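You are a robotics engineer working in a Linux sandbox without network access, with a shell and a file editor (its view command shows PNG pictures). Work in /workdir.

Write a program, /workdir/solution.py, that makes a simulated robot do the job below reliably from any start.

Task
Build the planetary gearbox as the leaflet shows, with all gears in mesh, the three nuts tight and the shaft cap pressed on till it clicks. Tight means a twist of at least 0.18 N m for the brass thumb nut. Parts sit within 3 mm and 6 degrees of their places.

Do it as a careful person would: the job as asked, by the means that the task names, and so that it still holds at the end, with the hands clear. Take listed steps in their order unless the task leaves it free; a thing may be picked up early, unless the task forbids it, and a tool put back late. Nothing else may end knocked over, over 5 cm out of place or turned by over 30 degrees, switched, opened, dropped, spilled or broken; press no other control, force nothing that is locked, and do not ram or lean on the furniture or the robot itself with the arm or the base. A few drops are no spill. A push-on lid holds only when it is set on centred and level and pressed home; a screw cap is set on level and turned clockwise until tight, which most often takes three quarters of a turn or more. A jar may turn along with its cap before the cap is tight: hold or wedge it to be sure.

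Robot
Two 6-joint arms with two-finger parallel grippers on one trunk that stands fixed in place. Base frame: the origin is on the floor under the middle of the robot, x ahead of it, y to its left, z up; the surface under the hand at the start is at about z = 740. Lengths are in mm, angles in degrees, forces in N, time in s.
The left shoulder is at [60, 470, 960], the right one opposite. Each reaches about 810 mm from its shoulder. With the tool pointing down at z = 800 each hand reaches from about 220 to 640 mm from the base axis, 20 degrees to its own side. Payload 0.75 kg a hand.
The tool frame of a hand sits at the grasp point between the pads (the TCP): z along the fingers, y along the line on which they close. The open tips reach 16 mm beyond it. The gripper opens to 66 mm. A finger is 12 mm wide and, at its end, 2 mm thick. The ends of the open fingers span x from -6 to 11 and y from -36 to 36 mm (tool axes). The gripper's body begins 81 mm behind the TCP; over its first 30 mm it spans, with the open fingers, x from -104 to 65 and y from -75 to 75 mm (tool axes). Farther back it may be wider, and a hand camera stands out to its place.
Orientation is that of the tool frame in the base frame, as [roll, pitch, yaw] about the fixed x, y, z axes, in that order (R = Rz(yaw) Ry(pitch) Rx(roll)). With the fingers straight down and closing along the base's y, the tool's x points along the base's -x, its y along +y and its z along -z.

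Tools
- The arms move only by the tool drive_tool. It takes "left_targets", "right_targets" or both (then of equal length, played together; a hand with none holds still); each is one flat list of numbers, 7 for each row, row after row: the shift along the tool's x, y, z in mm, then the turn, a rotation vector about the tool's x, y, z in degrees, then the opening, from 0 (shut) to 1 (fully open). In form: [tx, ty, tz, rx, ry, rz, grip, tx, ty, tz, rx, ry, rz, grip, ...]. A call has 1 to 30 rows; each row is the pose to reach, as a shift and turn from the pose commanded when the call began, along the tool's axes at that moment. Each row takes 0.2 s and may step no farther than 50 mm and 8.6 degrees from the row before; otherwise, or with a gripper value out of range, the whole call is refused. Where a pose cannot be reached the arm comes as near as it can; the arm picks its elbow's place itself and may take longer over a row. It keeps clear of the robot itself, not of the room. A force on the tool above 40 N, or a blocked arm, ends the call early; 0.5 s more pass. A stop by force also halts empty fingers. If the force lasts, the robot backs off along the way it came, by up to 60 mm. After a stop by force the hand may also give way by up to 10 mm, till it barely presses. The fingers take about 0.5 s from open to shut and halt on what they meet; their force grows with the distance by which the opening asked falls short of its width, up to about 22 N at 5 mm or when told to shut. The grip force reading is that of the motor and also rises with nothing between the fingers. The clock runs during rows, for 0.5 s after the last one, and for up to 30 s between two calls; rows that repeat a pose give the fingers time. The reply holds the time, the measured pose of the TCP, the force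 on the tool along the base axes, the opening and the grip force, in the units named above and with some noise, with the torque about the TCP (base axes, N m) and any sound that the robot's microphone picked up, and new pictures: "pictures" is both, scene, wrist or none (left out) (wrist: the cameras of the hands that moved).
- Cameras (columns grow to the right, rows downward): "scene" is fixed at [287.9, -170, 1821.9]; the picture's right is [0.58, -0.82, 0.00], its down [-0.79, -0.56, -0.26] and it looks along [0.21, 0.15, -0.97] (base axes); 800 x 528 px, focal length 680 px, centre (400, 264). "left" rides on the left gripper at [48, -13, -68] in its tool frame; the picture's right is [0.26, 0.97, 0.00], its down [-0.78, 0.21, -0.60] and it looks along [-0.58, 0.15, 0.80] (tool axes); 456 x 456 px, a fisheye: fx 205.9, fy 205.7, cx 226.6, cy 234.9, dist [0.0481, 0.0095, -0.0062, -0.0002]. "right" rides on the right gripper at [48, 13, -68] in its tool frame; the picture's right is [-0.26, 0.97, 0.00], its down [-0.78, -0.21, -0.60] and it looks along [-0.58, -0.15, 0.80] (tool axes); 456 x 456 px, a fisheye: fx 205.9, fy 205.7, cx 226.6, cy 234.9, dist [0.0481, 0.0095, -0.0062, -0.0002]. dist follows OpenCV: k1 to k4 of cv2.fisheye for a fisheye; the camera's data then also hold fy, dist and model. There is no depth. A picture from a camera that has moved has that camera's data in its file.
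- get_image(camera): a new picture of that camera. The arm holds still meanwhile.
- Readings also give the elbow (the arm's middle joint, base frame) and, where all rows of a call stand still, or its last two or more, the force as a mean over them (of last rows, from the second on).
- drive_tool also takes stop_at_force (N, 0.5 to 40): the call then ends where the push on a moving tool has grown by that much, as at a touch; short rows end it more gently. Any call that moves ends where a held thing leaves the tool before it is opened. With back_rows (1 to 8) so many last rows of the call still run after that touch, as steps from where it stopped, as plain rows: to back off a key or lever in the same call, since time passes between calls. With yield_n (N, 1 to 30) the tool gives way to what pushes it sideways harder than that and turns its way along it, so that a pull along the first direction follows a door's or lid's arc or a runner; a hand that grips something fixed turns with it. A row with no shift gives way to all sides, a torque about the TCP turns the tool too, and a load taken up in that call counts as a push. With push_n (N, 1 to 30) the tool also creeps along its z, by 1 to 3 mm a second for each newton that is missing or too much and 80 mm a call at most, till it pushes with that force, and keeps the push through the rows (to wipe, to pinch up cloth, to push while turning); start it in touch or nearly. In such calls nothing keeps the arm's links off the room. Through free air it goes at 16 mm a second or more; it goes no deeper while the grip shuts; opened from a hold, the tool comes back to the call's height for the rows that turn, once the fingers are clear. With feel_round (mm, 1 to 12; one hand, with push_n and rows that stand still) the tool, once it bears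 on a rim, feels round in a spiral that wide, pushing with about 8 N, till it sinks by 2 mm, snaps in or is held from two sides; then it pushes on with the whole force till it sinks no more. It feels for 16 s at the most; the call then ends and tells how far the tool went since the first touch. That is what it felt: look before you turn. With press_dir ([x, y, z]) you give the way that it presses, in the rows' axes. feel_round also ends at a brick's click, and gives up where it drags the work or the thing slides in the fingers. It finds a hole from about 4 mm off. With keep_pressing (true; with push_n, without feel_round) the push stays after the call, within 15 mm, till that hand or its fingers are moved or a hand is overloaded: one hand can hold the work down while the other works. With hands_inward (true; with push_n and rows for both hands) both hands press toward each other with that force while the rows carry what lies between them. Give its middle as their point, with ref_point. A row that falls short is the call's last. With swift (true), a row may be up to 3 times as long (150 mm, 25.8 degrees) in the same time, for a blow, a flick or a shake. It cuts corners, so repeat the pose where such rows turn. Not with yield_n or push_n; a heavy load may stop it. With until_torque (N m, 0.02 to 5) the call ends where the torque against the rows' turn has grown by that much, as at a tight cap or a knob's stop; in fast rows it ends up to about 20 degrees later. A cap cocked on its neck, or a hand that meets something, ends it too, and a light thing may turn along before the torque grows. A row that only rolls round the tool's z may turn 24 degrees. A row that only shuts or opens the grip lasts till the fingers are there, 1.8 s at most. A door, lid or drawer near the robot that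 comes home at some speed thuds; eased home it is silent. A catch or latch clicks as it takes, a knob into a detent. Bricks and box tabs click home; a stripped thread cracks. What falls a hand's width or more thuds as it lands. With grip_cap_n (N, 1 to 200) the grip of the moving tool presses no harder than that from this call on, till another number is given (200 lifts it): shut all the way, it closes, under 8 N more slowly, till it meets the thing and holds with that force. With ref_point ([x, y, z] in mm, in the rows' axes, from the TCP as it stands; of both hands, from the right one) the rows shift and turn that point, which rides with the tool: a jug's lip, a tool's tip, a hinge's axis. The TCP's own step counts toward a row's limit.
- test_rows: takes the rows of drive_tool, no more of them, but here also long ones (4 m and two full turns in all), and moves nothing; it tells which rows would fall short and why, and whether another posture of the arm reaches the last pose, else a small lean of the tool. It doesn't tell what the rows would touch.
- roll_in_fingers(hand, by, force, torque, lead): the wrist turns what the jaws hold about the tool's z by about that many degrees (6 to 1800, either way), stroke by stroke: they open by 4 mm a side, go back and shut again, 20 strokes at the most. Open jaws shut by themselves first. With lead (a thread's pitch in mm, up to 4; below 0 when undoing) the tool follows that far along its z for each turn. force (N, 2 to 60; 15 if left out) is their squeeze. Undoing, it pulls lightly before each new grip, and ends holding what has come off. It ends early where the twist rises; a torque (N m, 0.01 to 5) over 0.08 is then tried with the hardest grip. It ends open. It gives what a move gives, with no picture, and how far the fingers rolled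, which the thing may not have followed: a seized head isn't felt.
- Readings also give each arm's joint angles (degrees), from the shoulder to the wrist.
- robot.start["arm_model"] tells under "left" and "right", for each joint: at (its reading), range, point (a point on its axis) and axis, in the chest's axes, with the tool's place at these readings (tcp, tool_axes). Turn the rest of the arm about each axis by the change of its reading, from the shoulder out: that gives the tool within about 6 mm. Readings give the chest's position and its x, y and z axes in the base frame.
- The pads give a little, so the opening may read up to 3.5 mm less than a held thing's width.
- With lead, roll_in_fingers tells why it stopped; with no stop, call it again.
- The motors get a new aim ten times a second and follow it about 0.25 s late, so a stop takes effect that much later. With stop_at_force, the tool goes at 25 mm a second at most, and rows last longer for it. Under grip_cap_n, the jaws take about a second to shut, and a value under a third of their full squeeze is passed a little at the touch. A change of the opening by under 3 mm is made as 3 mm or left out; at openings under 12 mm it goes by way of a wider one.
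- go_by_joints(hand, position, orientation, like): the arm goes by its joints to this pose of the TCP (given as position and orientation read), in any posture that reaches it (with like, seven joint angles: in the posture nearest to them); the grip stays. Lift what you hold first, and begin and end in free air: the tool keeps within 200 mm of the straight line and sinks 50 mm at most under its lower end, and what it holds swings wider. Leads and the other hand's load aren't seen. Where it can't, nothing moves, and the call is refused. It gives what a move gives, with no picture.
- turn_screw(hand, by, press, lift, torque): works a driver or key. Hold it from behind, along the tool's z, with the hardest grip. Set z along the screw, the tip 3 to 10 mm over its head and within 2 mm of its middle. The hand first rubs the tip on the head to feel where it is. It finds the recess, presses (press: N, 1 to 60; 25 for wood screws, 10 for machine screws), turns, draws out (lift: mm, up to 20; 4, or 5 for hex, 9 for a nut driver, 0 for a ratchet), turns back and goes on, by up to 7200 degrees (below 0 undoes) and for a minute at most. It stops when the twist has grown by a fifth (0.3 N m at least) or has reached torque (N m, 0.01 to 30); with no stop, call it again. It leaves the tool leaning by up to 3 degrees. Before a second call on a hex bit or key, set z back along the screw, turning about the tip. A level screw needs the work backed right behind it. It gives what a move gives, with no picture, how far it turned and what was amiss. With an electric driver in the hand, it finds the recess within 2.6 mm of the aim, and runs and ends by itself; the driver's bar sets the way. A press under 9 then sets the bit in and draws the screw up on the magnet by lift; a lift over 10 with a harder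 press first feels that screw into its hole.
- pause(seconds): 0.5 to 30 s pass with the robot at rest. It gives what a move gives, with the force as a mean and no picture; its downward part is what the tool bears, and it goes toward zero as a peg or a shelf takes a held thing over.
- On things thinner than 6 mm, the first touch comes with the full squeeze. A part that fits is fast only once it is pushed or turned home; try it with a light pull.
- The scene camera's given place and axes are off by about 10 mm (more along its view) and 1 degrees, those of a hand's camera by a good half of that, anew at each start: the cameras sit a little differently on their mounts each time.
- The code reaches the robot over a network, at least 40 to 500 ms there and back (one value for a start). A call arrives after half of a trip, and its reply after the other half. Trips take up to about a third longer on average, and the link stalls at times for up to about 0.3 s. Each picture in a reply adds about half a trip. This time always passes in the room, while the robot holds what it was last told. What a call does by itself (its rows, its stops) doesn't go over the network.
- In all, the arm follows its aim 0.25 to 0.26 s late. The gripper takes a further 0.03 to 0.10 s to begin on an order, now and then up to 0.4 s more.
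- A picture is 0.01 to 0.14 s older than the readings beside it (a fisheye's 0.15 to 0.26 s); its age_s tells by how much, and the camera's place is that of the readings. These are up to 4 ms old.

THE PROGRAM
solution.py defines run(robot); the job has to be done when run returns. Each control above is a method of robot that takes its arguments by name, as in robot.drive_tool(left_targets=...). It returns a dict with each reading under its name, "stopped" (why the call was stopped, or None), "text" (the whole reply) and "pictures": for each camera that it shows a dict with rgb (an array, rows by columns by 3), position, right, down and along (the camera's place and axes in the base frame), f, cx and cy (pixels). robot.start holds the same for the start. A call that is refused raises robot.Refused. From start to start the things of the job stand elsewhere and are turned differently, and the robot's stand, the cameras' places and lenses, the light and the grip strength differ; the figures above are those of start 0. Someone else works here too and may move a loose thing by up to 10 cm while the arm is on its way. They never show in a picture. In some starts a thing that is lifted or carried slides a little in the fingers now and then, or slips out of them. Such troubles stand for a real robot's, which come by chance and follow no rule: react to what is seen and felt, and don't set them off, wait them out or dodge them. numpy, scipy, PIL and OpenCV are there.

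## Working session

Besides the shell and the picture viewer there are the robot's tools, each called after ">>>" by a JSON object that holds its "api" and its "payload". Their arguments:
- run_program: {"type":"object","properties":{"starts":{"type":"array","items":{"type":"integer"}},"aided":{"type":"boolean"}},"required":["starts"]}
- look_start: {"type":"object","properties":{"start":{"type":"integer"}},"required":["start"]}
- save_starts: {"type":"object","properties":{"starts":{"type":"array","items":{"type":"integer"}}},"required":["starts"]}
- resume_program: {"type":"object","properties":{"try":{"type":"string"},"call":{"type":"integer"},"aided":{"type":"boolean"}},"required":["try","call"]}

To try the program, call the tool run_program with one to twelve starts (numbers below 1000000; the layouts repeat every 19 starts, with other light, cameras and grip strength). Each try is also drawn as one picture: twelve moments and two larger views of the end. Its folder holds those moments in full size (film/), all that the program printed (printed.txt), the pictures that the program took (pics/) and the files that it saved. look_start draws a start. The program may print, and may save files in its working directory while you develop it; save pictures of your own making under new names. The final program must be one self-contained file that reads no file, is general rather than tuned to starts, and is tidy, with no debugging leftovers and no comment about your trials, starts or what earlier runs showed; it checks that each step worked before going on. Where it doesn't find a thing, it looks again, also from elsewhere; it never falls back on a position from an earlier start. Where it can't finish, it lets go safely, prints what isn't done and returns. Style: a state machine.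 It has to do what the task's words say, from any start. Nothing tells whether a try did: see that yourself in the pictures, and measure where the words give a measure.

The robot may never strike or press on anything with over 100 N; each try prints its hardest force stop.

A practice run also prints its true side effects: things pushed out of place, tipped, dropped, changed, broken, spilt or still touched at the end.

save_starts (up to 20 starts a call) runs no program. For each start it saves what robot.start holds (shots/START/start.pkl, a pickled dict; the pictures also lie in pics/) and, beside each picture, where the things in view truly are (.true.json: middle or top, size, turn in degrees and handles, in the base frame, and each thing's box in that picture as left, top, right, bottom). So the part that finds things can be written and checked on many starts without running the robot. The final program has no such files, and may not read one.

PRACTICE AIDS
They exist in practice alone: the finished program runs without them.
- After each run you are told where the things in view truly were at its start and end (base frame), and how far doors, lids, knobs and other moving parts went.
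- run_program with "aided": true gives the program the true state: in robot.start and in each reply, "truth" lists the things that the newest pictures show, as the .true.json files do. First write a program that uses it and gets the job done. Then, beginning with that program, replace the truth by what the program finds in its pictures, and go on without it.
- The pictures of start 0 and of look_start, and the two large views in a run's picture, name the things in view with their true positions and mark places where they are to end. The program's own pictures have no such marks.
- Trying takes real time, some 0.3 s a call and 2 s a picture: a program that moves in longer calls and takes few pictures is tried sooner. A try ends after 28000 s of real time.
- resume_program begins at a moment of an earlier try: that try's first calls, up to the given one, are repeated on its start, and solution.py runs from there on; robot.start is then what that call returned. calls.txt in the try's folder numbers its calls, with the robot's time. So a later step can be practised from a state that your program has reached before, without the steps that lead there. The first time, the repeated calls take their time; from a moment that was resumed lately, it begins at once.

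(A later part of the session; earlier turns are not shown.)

```bash
cd /workdir && cat src/c_parts.py
```

```text
# --------------------------------------------------------------------------------------
# The kit. The base's frame lies in the middle of the top of its disc, x toward a socket.
# --------------------------------------------------------------------------------------
ORIGIN = np.zeros(3)
DISC_LEVEL = 756.5
BOARD, TABLE = -8.5, -16.5
DISC_RADIUS = 87.1
SOCKET_TOP, POST_TOP, STUD_TOP, LEDGE_TOP, POCKET_TOP = 12.9, 33.2, 53.1, 11.0, 9.3
SOCKETS = 36.0 * toward(np.array([0.0, 120.0, 240.0]))
POSTS = 75.1 * toward(np.array([60.0, 180.0, 300.0]))


def base_shape(outline=True, sockets=(0, 1, 2), pocket=True, ledges=True, posts=True):
    shape = Shape().bulge(ORIGIN, DISC_RADIUS).bulge(SOCKETS + 15 * UP, 8).bulge(POCKET_TOP * UP, 15)
    shape.bulge(POSTS + POST_TOP * UP, 8).bulge(POSTS + STUD_TOP * UP, 3).bulge(0.83 * POSTS + 15 * UP, 10)
    if outline:
        shape.rim(np.zeros(3), DISC_RADIUS, -1, drop=-BOARD)
    for index, socket in enumerate(SOCKETS + SOCKET_TOP * UP):
        shape.solid(socket, 7.5, SOCKET_TOP)
        if index in sockets:
            shape.rim(socket, 4.1, -1).rim(socket, 7.8, 1, spacing=2.5)
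    if pocket:
        shape.rim(POCKET_TOP * UP, 14.6, 1, spacing=3).rim(POCKET_TOP * UP, 11.8, -1, spacing=3)
    for post in POSTS:
        shape.solid(post + POST_TOP * UP, 7.8, POST_TOP).solid(post + STUD_TOP * UP, 3.0, STUD_TOP)
        if posts:
            shape.wall(post + POST_TOP * UP, 7.8, POST_TOP - LEDGE_TOP, -1)
            shape.rim(post + POST_TOP * UP, 7.8, 0, spacing=2).rim(post + STUD_TOP * UP, 2.3, 1, "white")
        if ledges:
            out, aside = unit(post), np.cross(UP, unit(post))
            front = 55.5 * out + LEDGE_TOP * UP
            shape.line(front - 6 * aside, front + 6 * aside, -out, 1)
    return shape


def find_disc(shot, level):
    """The middle of the dark disc as a picture of a roughly known camera shows it, or None."""
    grid = level_grid(shot.on_level(shot.lens.centre, level), 400, 4.0)
    pixels = shot.pixels(grid)
    valid = np.float32((sample(shot.free, pixels) > 3) & (np.linalg.norm(grid - shot.eye, axis=-1) < 600))
    shade = np.log(sample(cv2.GaussianBlur(shot.plane("light"), (0, 0), 1.0), pixels) + 15) * valid
    offsets = level_grid(np.zeros(3), 128, 4.0)
    apart = np.linalg.norm(offsets, axis=-1)
    sector = (np.arctan2(offsets[..., 1], offsets[..., 0]) % (2 * np.pi) * 8 / (2 * np.pi)).astype(int)

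    def mean(area):
        kernel = np.float32(area) / area.sum()
        seen = cv2.filter2D(valid, -1, kernel, borderType=cv2.BORDER_CONSTANT)
        total = cv2.filter2D(shade, -1, kernel, borderType=cv2.BORDER_CONSTANT)
        return np.where(seen > 0.4, total / np.maximum(seen, 0.1), np.nan)
    best = 0.25, None, None
    for scale in (0.88, 1.0, 1.14):
        radius = scale * DISC_RADIUS
        steps = np.array([mean((sector == k) & (apart > radius + 3) & (apart < radius + 22))
                          - mean((sector == k) & (apart < radius - 3) & (apart > radius - 30)) for k in range(8)])
        score = np.sort(np.where(np.isnan(steps), 0.1, steps), axis=0)[:5].mean(0)
        if score.max() > best[0]:
            best = score.max(), grid[np.unravel_index(score.argmax(), score.shape)], scale
    return None if best[1] is None else shot.eye + (best[1] - shot.eye) / best[2]


def find_base(shot, level):
    """The base's pose in a picture of a roughly known camera, or None."""
    middle = find_disc(shot, level)
    if middle is None:
        return None
    outline, details, angles, fits = base_shape(True, (), False, False, False), base_shape(False), np.arange(-60, 60, 3.0), []
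    for tilt in (ORIGIN, *4.5 * toward(np.arange(0.0, 360.0, 60.0))):
        disc = fit_shape([shot], outline, pose(middle, turn(tilt)), (0.3, 0.3, 0.01, 30, 30, 30), (10, 8, 5, 3, 2)).frame
        best = angles[np.argmax([edge_strength(shot, details, spun(disc, angle)) for angle in angles])]
        fits.append(fit_shape([shot], BASE_SHAPE, spun(disc, best), (4, 4, 4, 30, 30, 30), (4, 3, 2.5, 2, 1.5, 1.5)))
        if fits[-1].share > 0.72:
            break
    fit = max(fits, key=lambda fit: fit.count)
    return fit if fit.share > 0.45 and fit.count > 100 else None


def add_teeth(shape, count, flank, hue, inward=False):
    """The flanks (radius, half thickness) of the teeth on a top face; one tooth points along x."""
    flank = np.array(flank, float)
    for angle in np.arange(count) * 360.0 / count:
        out, aside = toward(angle), toward(angle + 90)
        for side in (-1, 1):
            corners = flank[:, :1] * out + side * flank[:, 1:] * aside
            shape.add((corners[1:] + corners[:-1]) / 2, unit(np.diff(corners, axis=0)), side * aside, 1, hue)
        if not inward:
            gap = toward(angle + 180 / count)
            shape.add(np.array([GEAR_ROOT * gap]), np.cross(UP, gap), gap, 1, hue)
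    return shape


GEAR_ROOT = 15.6
GEAR_FLANK = ((16.4, 1.65), (17.6, 1.5), (18.6, 1.15), (19.6, 0.65))
RING_FLANK = ((52.6, 0.7), (54.0, 1.25), (55.4, 1.9))
CRANK_ARM = 40.0


def dowel_shape():
    return Shape().rim(ORIGIN, 3.1, 1, "steel", spacing=0.6).solid(ORIGIN, 4.0, 30).bulge(ORIGIN, 4.0)


def bearing_shape():
    seal = -0.9 * UP
    shape = Shape().rim(seal, 9.5, 1, "blue").rim(seal, 6.0, -1, "blue")
    return shape.rim(seal, 9.5, -1).rim(seal, 6.0, 1).solid(seal, 11.0, 6).bulge(ORIGIN, 11.0)


def planet_shape():
    shape = add_teeth(Shape(), 18, GEAR_FLANK, "teal").rim(ORIGIN, 4.2, -1, "teal")
    return shape.solid(ORIGIN, 17.0, 14).bulge(ORIGIN, 20.0)


def sun_shape():
    shape = add_teeth(Shape(), 18, GEAR_FLANK, "yellow").solid(ORIGIN, 17.0, 14).solid(31 * UP, 7.0, 31)
    shape.rim(39 * UP, 3.1, 1, "steel", spacing=0.8).solid(39 * UP, 4.0, 8)
    return shape.bulge(ORIGIN, 20.0).bulge(31 * UP, 7.0).bulge(39 * UP, 4.0)


def ring_shape():
    shape = add_teeth(Shape(), 54, RING_FLANK, "red", True).rim(ORIGIN, 64.0, 1, "red", drop=14)
    for middle in 58.2 * toward(np.arange(0.0, 360.0, 7.5)):
        shape.solid(middle, 5.6, 14).bulge(middle, 6.0)
    return shape


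def cover_shape():
    shape = Shape().rim(ORIGIN, 7.6, -1, "white")
    for angle in (0.0, 120.0, 240.0):
        out, aside = toward(angle), toward(angle + 90)
        shape.rim(ORIGIN, 17.0, 1, "white", arc=(angle + 34, angle + 86))
        shape.rim(75 * out, 11.0, 1, "white", arc=(angle - 125, angle + 125)).rim(75 * out, 4.3, -1, "white")
        for along, radius in ((0, 17.0), (22, 8.0), (31, 8.0), (40, 8.0), (49, 8.0), (58, 8.0), (75, 11.0)):
            shape.solid(along * out, radius, 10).bulge(along * out, radius)
        for side in (-1, 1):
            shape.line(18 * out + side * 8 * aside, 63 * out + side * 8 * aside, side * aside, 1, "white", spacing=2.5)
    return shape


def nut_shape():
    shape = Shape().rim(ORIGIN, 13.0, 1, "yellow", drop=8.7).rim(ORIGIN, 3.35, -1, spacing=0.8)
    return shape.solid(ORIGIN, 13.0, 9).bulge(ORIGIN, 13.0)


def crank_shape():
    shape = Shape().rim(ORIGIN, 13.0, 1, "green", drop=8, arc=(35, 325)).bulge(ORIGIN, 13.0)
    for angle in np.arange(0.0, 360.0, 60.0):
        out, aside = toward(angle), toward(angle + 90)
        shape.line(6.1 * out - 2.4 * aside, 6.1 * out + 2.4 * aside, out, -1, "green", spacing=1.1)
    for side in (-1, 1):
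        shape.line((15, 7 * side, 0), (31, 7 * side, 0), (0, side, 0), 1, "green", drop=8)
    handle = np.array([CRANK_ARM, 0.0, 26.0])
    shape.rim(handle, 6.9, -1, drop=25).wall(handle, 6.9, 20, -1).solid(handle, 6.9, 26)
    return shape.bulge(handle, 7.0).bulge([(18, 0, 0), (28, 0, 0)], 7.0)


def cap_shape():
    shape = Shape().rim(ORIGIN, 9.2, 1, "red", drop=14, spacing=1.0).wall(ORIGIN, 9.2, 14, 1, "red")
    return shape.rim(-15 * UP, 4.2, -1, spacing=0.8).solid(ORIGIN, 9.2, 15).bulge(ORIGIN, 9.5)


CORNER = np.array([-2.0, 0.0, 16.0])
LEANS = (22, 28, 33, 37, 41, 44, 47, 50)
ALL_ROUND = np.arange(0.0, 360.0, 5.0)


class Hold:
    """The tool's pose in the frame of a part, with the corner of the fingers a little beyond a point of it."""

    def __init__(self, point, azimuth, lean, width, cost=0.0, beyond=1.0):
        self.point, self.azimuth, self.lean, self.width, self.cost = np.array(point, float), azimuth, lean, width, cost
        axes = tool_axes(azimuth, lean)
        self.tool = pose(self.point + beyond * toward(azimuth) - axes @ CORNER, axes)


def holds(point, width, azimuths=ALL_ROUND, leans=LEANS, cost=lambda azimuth: 0.0, beyond=1.0):
    return [Hold(point, azimuth, lean, width, cost(azimuth), beyond) for azimuth in azimuths for lean in leans]


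class Kind:
    """A sort of part: how far it reaches below its frame, and after what turn it looks the same (0: any)."""

    def __init__(self, name, shape, depth, period, ways):
        self.name, self.shape, self.depth, self.period, self.holds = name, shape, depth, period, ways
        self.tools = np.array([hold.tool for hold in ways])
        bulk = np.array(shape.bulk)
        self.radius = float((np.hypot(bulk[:, 0], bulk[:, 1]) + bulk[:, 3]).max())
        self.outline = np.vstack([(x, y, level) + radius * toward(ALL_ROUND[::9])
                                  for x, y, top, radius in bulk for level in (top, -depth)])


BASE_SHAPE = base_shape()
DOWEL = Kind("dowel", dowel_shape(), 30, 0, holds(-14 * UP, 8))
BEARING = Kind("bearing", bearing_shape(), 7, 0, holds(-3.5 * UP, 22))
SUN = Kind("sun gear", sun_shape(), 22, 20, holds(5 * UP, 14))
PLANET = Kind("planet gear", planet_shape(), 14, 20, holds(-9 * UP, 39.5, cost=lambda azimuth: abs(wrap(azimuth, 20)) / 8))
RING = Kind("ring gear", ring_shape(), 14, 360 / 54, [hold for angle in np.arange(0.5, 54) * 360 / 54
                                                      for hold in holds(58.2 * toward(angle) - 7 * UP, 12, (angle - 90, angle + 90))])
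COVER = Kind("cover", cover_shape(), 10, 120, [hold for angle in (0.0, 120.0, 240.0)
                                               for hold in holds(32 * toward(angle) - 6 * UP, 16, (angle, angle + 180))])
NUT = Kind("nut", nut_shape(), 14, 0, holds(-6.5 * UP, 26))
CRANK = Kind("crank", crank_shape(), 8.5, 360, holds(-5.5 * UP, 26, ALL_ROUND[abs(wrap(ALL_ROUND, 180)) < 42])
             + holds((CRANK_ARM, 0, 12), 14, cost=lambda azimuth: 3.0))
CAP = Kind("cap", cap_shape(), 15, 0, holds(-6 * UP, 19) + holds(-11 * UP, 19, leans=(75, 90, 105), beyond=4.0))


class Seat:
    """A place for a part: the height of its frame there, and the rises above that at which it
    meets the rim, has gone in far enough to find its own way, and is let go."""

    def __init__(self, kind, place, top, rim, entered, free, roll=2.5):
        self.kind, self.place, self.top, self.rim, self.entered, self.free, self.roll = kind, place, top, rim, entered, free, roll


SEATS = ([Seat(DOWEL, socket, 32.5, 11.6, 7.0, 1.5) for socket in SOCKETS]
         + [Seat(BEARING, ORIGIN, 9.3, 7.0, 5.3, 4.0)] + [Seat(BEARING, socket, 21.3, 18.1, 9.0, 3.0) for socket in SOCKETS]
         + [Seat(SUN, ORIGIN, 27.2, 6.0, 3.3, 1.5)] + [Seat(PLANET, socket, 27.0, 14.0, 7.0, 2.5) for socket in SOCKETS]
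         + [Seat(RING, ORIGIN, 26.0, 15.0, 6.0, 2.5, 0.6), Seat(COVER, ORIGIN, 43.2, 20.0, 4.5, 1.5, 0.6)]
         + [Seat(NUT, post, 63.3, 3.9, 2.0, 0.2) for post in POSTS]
         + [Seat(CRANK, ORIGIN, 55.0, 19.5, 5.0, 1.5), Seat(CAP, ORIGIN, 73.0, 8.0, 3.5, 0.3)])


class Part:
    def __init__(self, kind, frame):
        self.kind, self.frame, self.seat = kind, frame, None

    @property
    def place(self):
        return self.frame[:3, 3]

    @property
    def middle(self):
        return apply(self.frame, -self.kind.depth / 2 * UP)

    @property
    def drums(self):
        if lean_of(self.frame) < 55:
            return placed_bulk(self.kind.shape, self.frame)
        along = apply(self.frame, np.linspace(-0.25, -0.75, 4)[:, None] * self.kind.depth * UP)
        return np.c_[along + self.kind.radius * UP, np.full(4, self.kind.radius)]


def placed_bulk(shape, frame):
    """The drums (x, y, top, radius) that a placed shape fills."""
    bulk = np.array(shape.bulk)
    middles = apply(frame, bulk[:, :3])
    return np.c_[middles[:, :2], middles[:, 2] + bulk[:, 3] * np.sin(np.radians(lean_of(frame))), bulk[:, 3]]


def placed_solids(shape, frame):
    """The drums (x, y, low, high, radius) with which a placed shape hides what lies behind it."""
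    return [(*apply(frame, (x, y, high))[:2], frame[2, 3] + low, frame[2, 3] + high, radius)
            for x, y, low, high, radius in shape.solids]
```

```bash
cd /workdir && cat src/d_arm.py src/e_plan.py
```

```text
# --------------------------------------------------------------------------------------
# One arm: its true geometry, its moves and its camera
# --------------------------------------------------------------------------------------
FULL_GAP = 66.0
PLAY = np.array([0.27, 0.75, 0.60, 0.13, 0.12, 0.26])
STILL = np.array([0.015, 0.03, 0.03, 0.08, 0.05, 0.15])
STIFFNESS = np.array([1.4, 4.3, 2.8, 0.45, 1.7, 0.15])
CROSSING_LEVEL, CROSSING_ROOM = 28.0, 13.0
NO_LOAD = np.zeros((0, 3))
NO_DRUMS = np.zeros((0, 4))


class Trouble(Exception):
    """A move was stopped, or something is not as the step needs it."""


@functools.lru_cache(None)
def gripper_points(gap):
    """Points on the fingers, then on the underside of the gripper's body, in the tool frame."""
    sections = np.array([(-2, 8, 0, 2, 16), (-22, 18, 5, 25, -36), (-27, 28, 6, 31, -50), (-34, 28, 8, 30, -72)], float)
    depths = np.r_[16:-36:-3.5, -36:-73:-6]
    points = []
    for low, high, inner, outer, z in zip(*(np.interp(-depths, -sections[:, 4], column) for column in sections.T)):
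        for x, y in ((low, inner), (low, (inner + outer) / 2), (low, outer), ((low + high) / 2, outer), (high, inner), (high, outer)):
            points += [(x, y + gap / 2, z), (x, -y - gap / 2, z)]
    body = [(x, y, z) for x, z in ((-104, -96), (-92, -90), (-78, -84), (-60, -81), (-45, -81), (-96, -112), (-86, -128))
            for y in (-22, -11, 0, 11, 22)]
    body += [(x, y, -81) for x in (-30, 10) for y in range(-75, 76, 10)] + [(65, y, -81) for y in (-30, -15, 0, 15, 30)]
    return np.array(points, float), np.array(body, float)


def clearance(points, drums):
    """How near the points come to drums (x, y, top, radius) that stand on the table."""
    low, high = points.min(0), points.max(0)
    near = (drums[:, 2] > low[2] - 40) & (np.maximum(low[:2] - drums[:, :2], drums[:, :2] - high[:2]).max(1) < drums[:, 3] + 40)
    if not near.any():
        return 40.0
    drums = drums[near]
    aside = np.hypot(points[:, :1] - drums[:, 0], points[:, 1:2] - drums[:, 1]) - drums[:, 3]
    above = points[:, 2:] - drums[:, 2]
    return float(np.where((aside > 0) & (above > 0), np.hypot(aside, above), np.maximum(aside, above)).min())


def camera_pose(picture):
    axes = np.array([picture["right"], picture["down"], picture["along"]]).T
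    return pose(picture["position"], Rotation.from_matrix(axes).as_matrix())


def row_count(first, second):
    """How many rows it takes from one set of joint angles to another."""
    step = twist_between(forward(first), forward(second))
    return max(length(step[:3]) / 8.0, length(step[3:]) / 47.0, abs(second - first).max() / 14.0)


def ahead_of(tool):
    """The level direction in which the fingers point."""
    return unit(tool[:3, 2] * (1, 1, 0))


class Hand:
    """Poses are true ones in the frame of the work; joints are as they are read.

    A joint lags behind its aim by its play. slack is the reading less the aim.
    """

    def __init__(self, robot, side):
        self.robot, self.side = robot, side
        self.sign = 1 if side == "left" else -1
        self.given_shoulder = pose((60.0, 470.0 * self.sign, 960.0))
        self.shoulder, self.offsets = self.given_shoulder, np.zeros(6)
        self.slack, self.opening = np.zeros(6), FULL_GAP
        self.reply = self.joints = self.partner = self.fingers = None
        self.read(robot.start)
        picture = robot.start["pictures"][side]
        self.lens = Lens(picture)
        self.given_mount = self.mount = inverse(self.tool) @ camera_pose(picture)
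        self.sightings, self.heard = [], ""

    def read(self, reply):
        self.reply = reply
        axes = Rotation.from_euler("xyz", reply[self.side + "_orientation"], degrees=True).as_matrix()
        self.joints = backward(inverse(self.given_shoulder) @ pose(reply[self.side + "_position"], axes))

    @property
    def aim(self):
        return self.joints - self.slack

    @property
    def tool(self):
        return self.tool_at(self.joints)

    @property
    def gap(self):
        return self.reply[self.side + "_finger_gap"]

    @property
    def lift(self):
        """The upward force on the tool."""
        return self.reply[self.side + "_force"][2]

    @property
    def twist(self):
        """The torque on the tool about the upright."""
        return self.reply[self.side + "_ft_torque"][2]

    @property
    def side_of_wrist(self):
        return np.sign(self.joints[5])

    def tool_at(self, joints):
        return self.shoulder @ forward(joints + self.offsets)

    def joints_for(self, tool):
        joints = backward(inverse(self.shoulder) @ tool) - self.offsets
        joints[..., 5] = wrap(joints[..., 5])
        return joints

    def strain(self, tools):
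        """How ill these poses of the tool suit the arm; infinite where it cannot take them."""
        joints = self.joints_for(tools)
        room = joint_room(joints)
        strain = (np.maximum(45 - joints[..., 2], 0) / 14) ** 2 + (np.maximum(28 - joints[..., 4], 0) / 8) ** 2
        strain += (np.maximum(12 - room, 0) / 4.5) ** 2 + (np.maximum(abs(joints[..., 3]) - 50, 0) / 30) ** 2
        strain += (np.maximum(125 - abs(joints[..., 5]), 0) / 60) ** 2
        return np.where(room > 1.5, strain, np.inf)

    def bearing_to(self, place):
        """The heading from the shoulder to a place."""
        return heading(np.asarray(place)[:2] - self.shoulder[:2, 3])

    def from_robot(self, place):
        """A place of the robot's base frame in the frame of the work."""
        return apply(self.shoulder @ inverse(self.given_shoulder), place)

    def within_reach(self, tool, bend=24.0, dip=70.0):
        """The pose, drawn toward the shoulder till the elbow is bent and the upper arm clear of its stop."""
        inward = -toward(self.bearing_to(tool[:3, 3]))
        for _ in range(150):
            joints = self.joints_for(tool)
            if joints[1] < dip and joints[2] > bend:
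                break
            tool = shifted(tool, 3 * inward)
        return tool

    def view_pose(self, place, height, swing=20.0, lean=35.0):
        """A pose above the place with the camera looking down on it, or as near as the arm gets."""
        axes = tool_axes(self.bearing_to(place) - self.sign * swing, lean)
        return self.within_reach(pose((place[0], place[1], height), axes), 28, 63)

    def park_pose(self):
        place = self.from_robot((390, 450 * self.sign, 1020))
        return self.view_pose(place, place[2], lean=25)

    # ----- pictures and calibration

    def shot(self, reply=None):
        picture = (reply or self.robot.get_image(camera=self.side))["pictures"][self.side]
        joints = backward(inverse(self.given_shoulder) @ camera_pose(picture) @ inverse(self.given_mount))
        return self.locate(Shot(picture["rgb"], self.lens, joints, self.gap))

    def locate(self, shot):
        shot.locate(self.tool_at(shot.joints) @ self.mount, self.mount)
        return shot

    def learn(self, shot, fit):
        """Refit shoulder, joint offsets and camera mount to all sightings of the base; return the worst miss."""
        spread = np.linalg.inv(fit.information + 1e-4 * np.eye(6)) + np.diag(np.square([0.1] * 3 + [0.4] * 3))
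        self.sightings.append((shot.joints, inverse(shot.camera) @ fit.frame, np.linalg.cholesky(np.linalg.inv(spread)).T))
        finger_weight = np.linalg.cholesky(self.fingers.information + np.diag([2.0] * 3 + [0.01] * 3)).T

        def model(change):
            return (nudged(self.shoulder, change[:6]), self.offsets + np.r_[0, change[6:11]],
                    nudged(self.mount, change[11:]))

        def misses(change):
            shoulder, offsets, mount = model(change)
            seen = [weight @ own_twist(shoulder @ forward(joints + offsets) @ mount @ base, np.eye(4))
                    for joints, base, weight in self.sightings]
            return np.concatenate([miss / np.sqrt(1 + length(miss) / 6) for miss in seen]
                                  + [shoulder[2, :2] / 0.005, [(shoulder[2, 3] + DISC_LEVEL - 960) / 12], offsets / 2.5,
                                     finger_weight @ twist_between(np.eye(4), self.fingers.frame @ inverse(mount))])
        for _ in range(3):
            now = misses(np.zeros(17))
            slopes = np.array([(misses(0.01 * step) - now) / 0.01 for step in np.eye(17)]).T
            self.shoulder, self.offsets, self.mount = model(-np.linalg.solve(slopes.T @ slopes + 1e-4 * np.eye(17),
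                                                                             slopes.T @ now))
        return max(length((self.tool_at(joints) @ self.mount @ base)[:2, 3]) for joints, base, _ in self.sightings)

    # ----- moves

    def send(self, aims, look=False, **options):
        """Drive through these aims of the joints. With look, return a picture from the last one."""
        steps = [self.aim]
        rest = 2 if row_count(self.aim, aims[-1]) < 0.5 else 4
        for aim in list(aims) + [aims[-1]] * rest * look:
            count = row_count(steps[-1], aim) / (3 if options.get("swift") else 1)
            steps += list(np.linspace(steps[-1], aim, int(count) + 2)[1:])
        for first in range(0, len(steps) - 1, 30):
            start, chunk = inverse(forward(steps[first])), steps[first + 1:first + 31]
            moves = [start @ forward(aim) for aim in chunk]
            rows = [float(value) for move in moves for value in (*move[:3, 3], *turn_of(move), self.opening / FULL_GAP)]
            if look and first + 31 >= len(steps):
                options["pictures"] = "wrist"
            reply = self.robot.drive_tool(**{self.side + "_targets": rows}, **options)
            for hand, aim in ((self, chunk[-1]), (self.partner, self.partner.aim)):
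                hand.read(reply)
                hand.slack = np.zeros(6) if reply["stopped"] else wrap(hand.joints - aim)
            self.heard += " ".join(line for line in reply["text"].split("\n") if line.startswith("heard"))
            if reply["stopped"]:
                raise Trouble(reply["stopped"].split(";")[0])
        return self.shot(self.reply) if look else None

    def move(self, *tools, pace=25.0, look=False):
        """Go through these poses of the tool in free air, with the play of the joints taken up beforehand."""
        path = [self.joints] + [np.clip(self.joints_for(tool), JOINT_LOW, JOINT_HIGH) for tool in tools]
        aims, lead = [], -self.slack
        for here, goal in zip(path, path[1:]):
            lead = np.where(abs(goal - here) > STILL, np.sign(goal - here) * PLAY, lead)
            count = max(row_count(here, goal) * 1.1, length(forward(goal)[:3, 3] - forward(here)[:3, 3]) / pace)
            aims += list(np.linspace(here, goal, int(count) + 2)[1:] + lead)
        shot = self.send(aims, look)
        moved = self.joints - path[0]
        nearby = np.where(abs(moved) > 0.6 * PLAY, -np.sign(moved) * PLAY, self.slack)
        self.slack = np.clip(np.where(abs(np.diff(path, axis=0)).sum(0) > 1.5, -lead, nearby), -PLAY, PLAY)
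        return shot

    def lifted(self, tool, rise):
        return self.within_reach(raised(tool, rise), 19, 72) if rise else tool

    def is_clear(self, tool, drums, load, slack=0.0):
        placed = apply(tool, np.vstack([*gripper_points(round(self.opening)), load]))
        return placed[:, 2].min() > CROSSING_LEVEL - slack and clearance(placed, drums) > CROSSING_ROOM - slack

    def rise_to_clear(self, tool, drums, load=NO_LOAD):
        """By how much the gripper and its load must be lifted from this pose to be well clear of all drums."""
        return next((rise for rise in range(0, 200, 6) if self.is_clear(self.lifted(tool, rise), drums, load)), 200)

    def travel(self, goal, drums, load=NO_LOAD, look=False):
        """Rise till the gripper and its load clear all drums, cross over and come down to the goal."""
        tools = self.tool, goal
        rises = [self.rise_to_clear(tool, drums, load) for tool in tools]
        for _ in range(40):
            ends = np.clip(self.joints_for(np.array([self.lifted(*end) for end in zip(tools, rises)])), JOINT_LOW, JOINT_HIGH)
            if all(self.is_clear(self.tool_at(joints), drums, load, 3) for joints in np.linspace(*ends, 2 * int(row_count(*ends)) + 3)):
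                break
            rises[int(tools[1][2, 3] + rises[1] < tools[0][2, 3] + rises[0])] += 12
        up, down = ([self.lifted(tool, rise * share) for share in (0, 1 / 3, 2 / 3, 1)] if rise else [tool]
                    for tool, rise in zip(tools, rises))
        return self.move(*up[1:], *down[::-1], pace=40, look=look)

    def peek(self, tool, drums, load=NO_LOAD):
        """A picture from this pose, or from as far above it as is safe."""
        return self.travel(self.lifted(tool, self.rise_to_clear(tool, drums, load)), drums, load, look=True)

    def sweep(self, tools, opening, look=False, **options):
        """Set the fingers, then swing through these poses, of which the first is about the present one."""
        joints = self.joints_for(np.array(tools))
        self.opening = opening
        aims = joints[1:] + 0.7 * PLAY * np.tanh(np.diff(joints, axis=0) * len(joints) / 1.5)
        return self.send([self.aim, *aims], look, swift=True, **options)

    def steered(self, point, shift, roll=0.0):
        """An aim that shifts a point of the tool: down by the arm, sideways by the wrist, which has little play."""
        axes = self.tool[:3, :3]
        sway = np.radians(np.cross(axes.T, axes @ (point + (0, 0, WRIST_TO_TCP))))
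        tilt = np.linalg.solve(sway[:2, :2].T, shift[:2] - roll * sway[2, :2])
        spin = np.r_[tilt, roll]
        aim = forward(self.aim) @ pose(-WRIST_TO_TCP * UP) @ pose(axes=turn(spin)) @ pose(WRIST_TO_TCP * UP)
        return backward(raised(aim, shift[2] - spin @ sway[:, 2]))

    def glide(self, point, shift, roll=0.0):
        """One small step of a point of the tool."""
        self.send([self.steered(point, shift, roll)])

    def jiggle(self, point, shift, radius, roll, phase):
        """Such a step, with a small circle round its end and a roll to and fro."""
        self.send([self.steered(point, shift + radius * toward(phase + angle), roll * np.sin(np.radians(angle)))
                   for angle in np.arange(60.0, 361.0, 60.0)] + [self.steered(point, shift)])

    def settle(self, point, spot, beyond=0.0):
        """Let a point of the tool down to the spot, and up to so far beyond it till it bears; return how far above the spot it is."""
        owed = 0.0
        for _ in range(30):
            miss = spot - apply(self.tool, point)
            near = beyond and miss[2] > -2.5
            if miss[2] > beyond - 0.8 or owed > (3 if near else 9):
                break
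            down = float(np.clip(-0.55 * miss[2], 1.6, 5.0))
            self.glide(point, np.r_[0.6 * miss[:2] * (owed < 2), -down])
            above = (apply(self.tool, point) - spot)[2]
            owed = max(0.0, owed + down + miss[2] + above)
            if beyond and not near and above < 2.5:
                owed = min(owed, 1.0)
        return (apply(self.tool, point) - spot)[2]

    def press(self, point, force):
        """Bear straight down with a point of the tool that is in touch."""
        levers = np.degrees(jacobian(self.joints + self.offsets, point)[5]) / 1000
        lead = -force * levers / STIFFNESS
        goal = self.joints + lead + np.sign(lead) * PLAY * (abs(lead) > 0.2)
        self.send([(self.aim + goal) / 2, goal, goal])

    def relax(self):
        """Stop pressing."""
        self.send([self.joints - self.slack / 2, self.joints])

    def grip(self, opening, look=False):
        self.opening = float(np.clip(opening, 0, FULL_GAP))
        return self.send([self.aim], look)


# --------------------------------------------------------------------------------------
# Choosing hands, holds and places
# --------------------------------------------------------------------------------------
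TAKING_ROOM, LEAVING_ROOM = 14.0, 7.0
RELAY_COST, NO_WAY_COST = 5.0, 40.0
FIRST_TURN, STROKE_GAP = 36.0, 42.0


class Carry:
    """A way to carry a part: the hand, its hold, where the part is to go, and whether that is only a place on the way."""

    def __init__(self, hand, hold, goal, cost):
        self.hand, self.hold, self.goal, self.cost, self.relay = hand, hold, goal, cost, False
        self.held = inverse(hold.tool)


def turned_goals(frame, period):
    """All poses in which a part that looks the same after this turn fills the frame."""
    return np.array([spun(frame, angle) for angle in np.arange(0.0, 359.0, period or 4.0)])


def posture(hand, tools):
    """What these poses cost: the arm's strain, an unhandy lean, a camera below the fingers, a slanting grip."""
    lean = np.degrees(np.arccos(np.clip(-tools[..., 2, 2], -1, 1)))
    return (hand.strain(tools) + ((lean - 36) / 17) ** 2 + (2.5 * np.maximum(0.25 - tools[..., 2, 0], 0)) ** 2
            + (tools[..., 2, 1] / 0.17) ** 2)


def crowding(tool, gap, drums, floor=TABLE):
    """What it costs that the gripper comes this near to the drums and the floor."""
    fingers, body = (apply(tool, points) for points in gripper_points(round(gap)))
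    room = min(fingers[:, 2].min() - floor + 5, body[:, 2].min() - min(BOARD, floor + 4) - 2, clearance(fingers, drums),
               clearance(fingers + 10 * UP, drums) - 3, clearance(body, drums) - 4)
    return np.inf if room < 1.0 else 8.0 / room


def ways_to_take(hand, part, drums):
    """(cost, hold) for the different ways in which this hand can take a part, the best first."""
    kind, kept = part.kind, {}
    floor = min(BOARD, apply(part.frame, kind.outline)[:, 2].min())
    drums, tools = np.vstack([drums, part.drums]), part.frame @ kind.tools
    costs = posture(hand, tools) + [hold.cost for hold in kind.holds]
    sides = np.sign(hand.joints_for(tools)[:, 5])
    for index in np.argsort(costs)[:(costs < NO_WAY_COST).sum()]:
        hold = kind.holds[index]
        group = sides[index], hold.lean, hold.width, round(hold.azimuth % kind.period if kind.period else 0)
        least = kept.get(group, (np.inf,))[0]
        if costs[index] + 0.6 < least:
            cost = costs[index] + crowding(tools[index], hold.width + TAKING_ROOM, drums, floor)
            if cost < least:
                kept[group] = cost, hold
    return sorted(kept.values(), key=lambda way: way[0])


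def way_to_leave(hand, tool, width, goals, drums, side, twist=0.0, limit=NO_WAY_COST):
    """The cost and the goal at which a part is best let go, given the tool's pose in the part's frame.

    With twist, the hand must be able to turn the part on by that much.
    """
    ends = [goals @ pose(axes=about_z(angle)) @ tool for angle in {0.0, -twist}]
    sides = [np.sign(hand.joints_for(tools)[:, 5]) for tools in ends]
    costs = np.mean([posture(hand, tools) for tools in ends], 0) + 2.5 * (sides[0] != side)
    costs[sides[0] != sides[-1]] = np.inf
    best = limit, None
    for index in np.argsort(costs):
        if costs[index] + 0.3 >= best[0]:
            break
        cost = costs[index] + max(crowding(tools[index], width + LEAVING_ROOM, drums) for tools in ends)
        if cost < best[0]:
            best = cost, goals[index]
    return best


def best_carry(takings, part, goals, drums, twist=0.0, limit=NO_WAY_COST):
    """The best way to bring a part to one of the goals, or None. takings holds each hand's ways to take it."""
    best = None
    for hand, ways in takings.items():
        for cost, hold in ways:
            if cost >= limit:
                break
            side = np.sign(hand.joints_for(part.frame @ hold.tool)[5])
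            rest, goal = way_to_leave(hand, hold.tool, hold.width, goals, drums, side, twist, limit - cost)
            if goal is not None:
                best, limit = Carry(hand, hold, goal, cost + rest), cost + rest
    return best


def resting_poses(part, spot):
    """Poses in which a part can be laid down at a spot, each with all the poses that look like it."""
    kind = part.kind
    upright = [pose(spot + kind.depth * UP, about_z(angle)) for angle in np.arange(0.0, max(kind.period, 1), 30.0)]
    poses = [turned_goals(frame, kind.period if kind.period > 60 else 0) for frame in upright]
    if lean_of(part.frame) > 55:
        poses += [[pose(spot + kind.radius * UP, about_z(angle) @ part.frame[:3, :3]) @ pose(kind.depth / 2 * UP)]
                  for angle in np.arange(0.0, 360.0, 30.0)]
    return [np.array(frames) for frames in poses]


def plan_carry(hands, part, goals, drums, twist, rests):
    """The best way to bring a part to a goal, or to a resting pose from which the rest of the way is easier."""
    takings = {hand: ways_to_take(hand, part, drums) for hand in hands}
    best = best_carry(takings, part, goals, drums, twist)
    least = min([ways[0][0] for ways in takings.values() if ways], default=np.inf) + RELAY_COST + 3
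    for frames in rests:
        limit = best.cost if best else 2 * NO_WAY_COST
        if limit < least:
            break
        first = best_carry(takings, part, frames, drums, limit=min(NO_WAY_COST, limit - RELAY_COST - 2))
        if first:
            resting = Part(part.kind, frames[0])
            second = best_carry({hand: ways_to_take(hand, resting, drums) for hand in hands}, resting, goals, drums, twist)
            first.cost += RELAY_COST + (second.cost if second else NO_WAY_COST + length(resting.place) / 20)
            if first.cost < limit:
                best, first.relay = first, True
    return best


def nut_tool(top, azimuth, lean):
    return pose(top) @ Hold(-6.5 * UP, azimuth, lean, 0.0).tool


def plan_strokes(hand, top, drums):
    """(cost, lean, first azimuth, last azimuth) of the best clockwise swing of this hand about a nut."""
    best = np.inf, None, None, None
    azimuths = hand.bearing_to(top) + np.arange(110.0, -111.0, -2.0)
    for lean in LEANS:
        tools = np.array([nut_tool(top, azimuth, lean) for azimuth in azimuths])
        costs = posture(hand, tools)
        for index in np.flatnonzero(np.isfinite(costs)):
            costs[index] += crowding(tools[index], STROKE_GAP + 4, drums)
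        costs[np.flatnonzero(abs(np.diff(hand.joints_for(tools)[:, 5])) > 90)] = np.inf
        for count in (24, 20, 16, 12):
            worst = np.lib.stride_tricks.sliding_window_view(costs, count).max(1) + 200 / count
            if worst.min() < best[0]:
                best = worst.min(), lean, azimuths[worst.argmin()], azimuths[worst.argmin() + count - 1]
    return best


def gripper_hull(tool, gap):
    fingers, body = gripper_points(round(gap))
    camera = [(x, y, -62) for x in (35, 65) for y in (-30, 0, 30)]
    return apply(tool, np.vstack([fingers[::5], camera, body, body - 35 * UP, body * (0.5, 0.5, 1) - 80 * UP]))


def plan_touch(hand, spots, drums, others=NO_LOAD):
    """(cost, tool) for pressing with shut fingers on the handiest of these spots, away from the other gripper's points."""
    tools = np.array([pose(spot - axes @ CORNER, axes) for spot in spots for swing in (-55, -35, -18, 18, 35, 55) for lean in LEANS[:-1]
                      for axes in [tool_axes(hand.bearing_to(spot) + swing, lean)]])
    costs, best = hand.strain(tools) + ((1 + tools[:, 2, 2]) / 0.2) ** 2, (np.inf, None)
    for index in np.argsort(costs):
        if costs[index] + 0.3 >= best[0]:
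            break
        apart = cdist(gripper_hull(tools[index], 3), others).min(initial=200.0)
        cost = costs[index] + crowding(tools[index], 3, drums) + (60 / (apart - 22) if apart > 24 else np.inf)
        if cost < best[0]:
            best = cost, tools[index]
    return best
```

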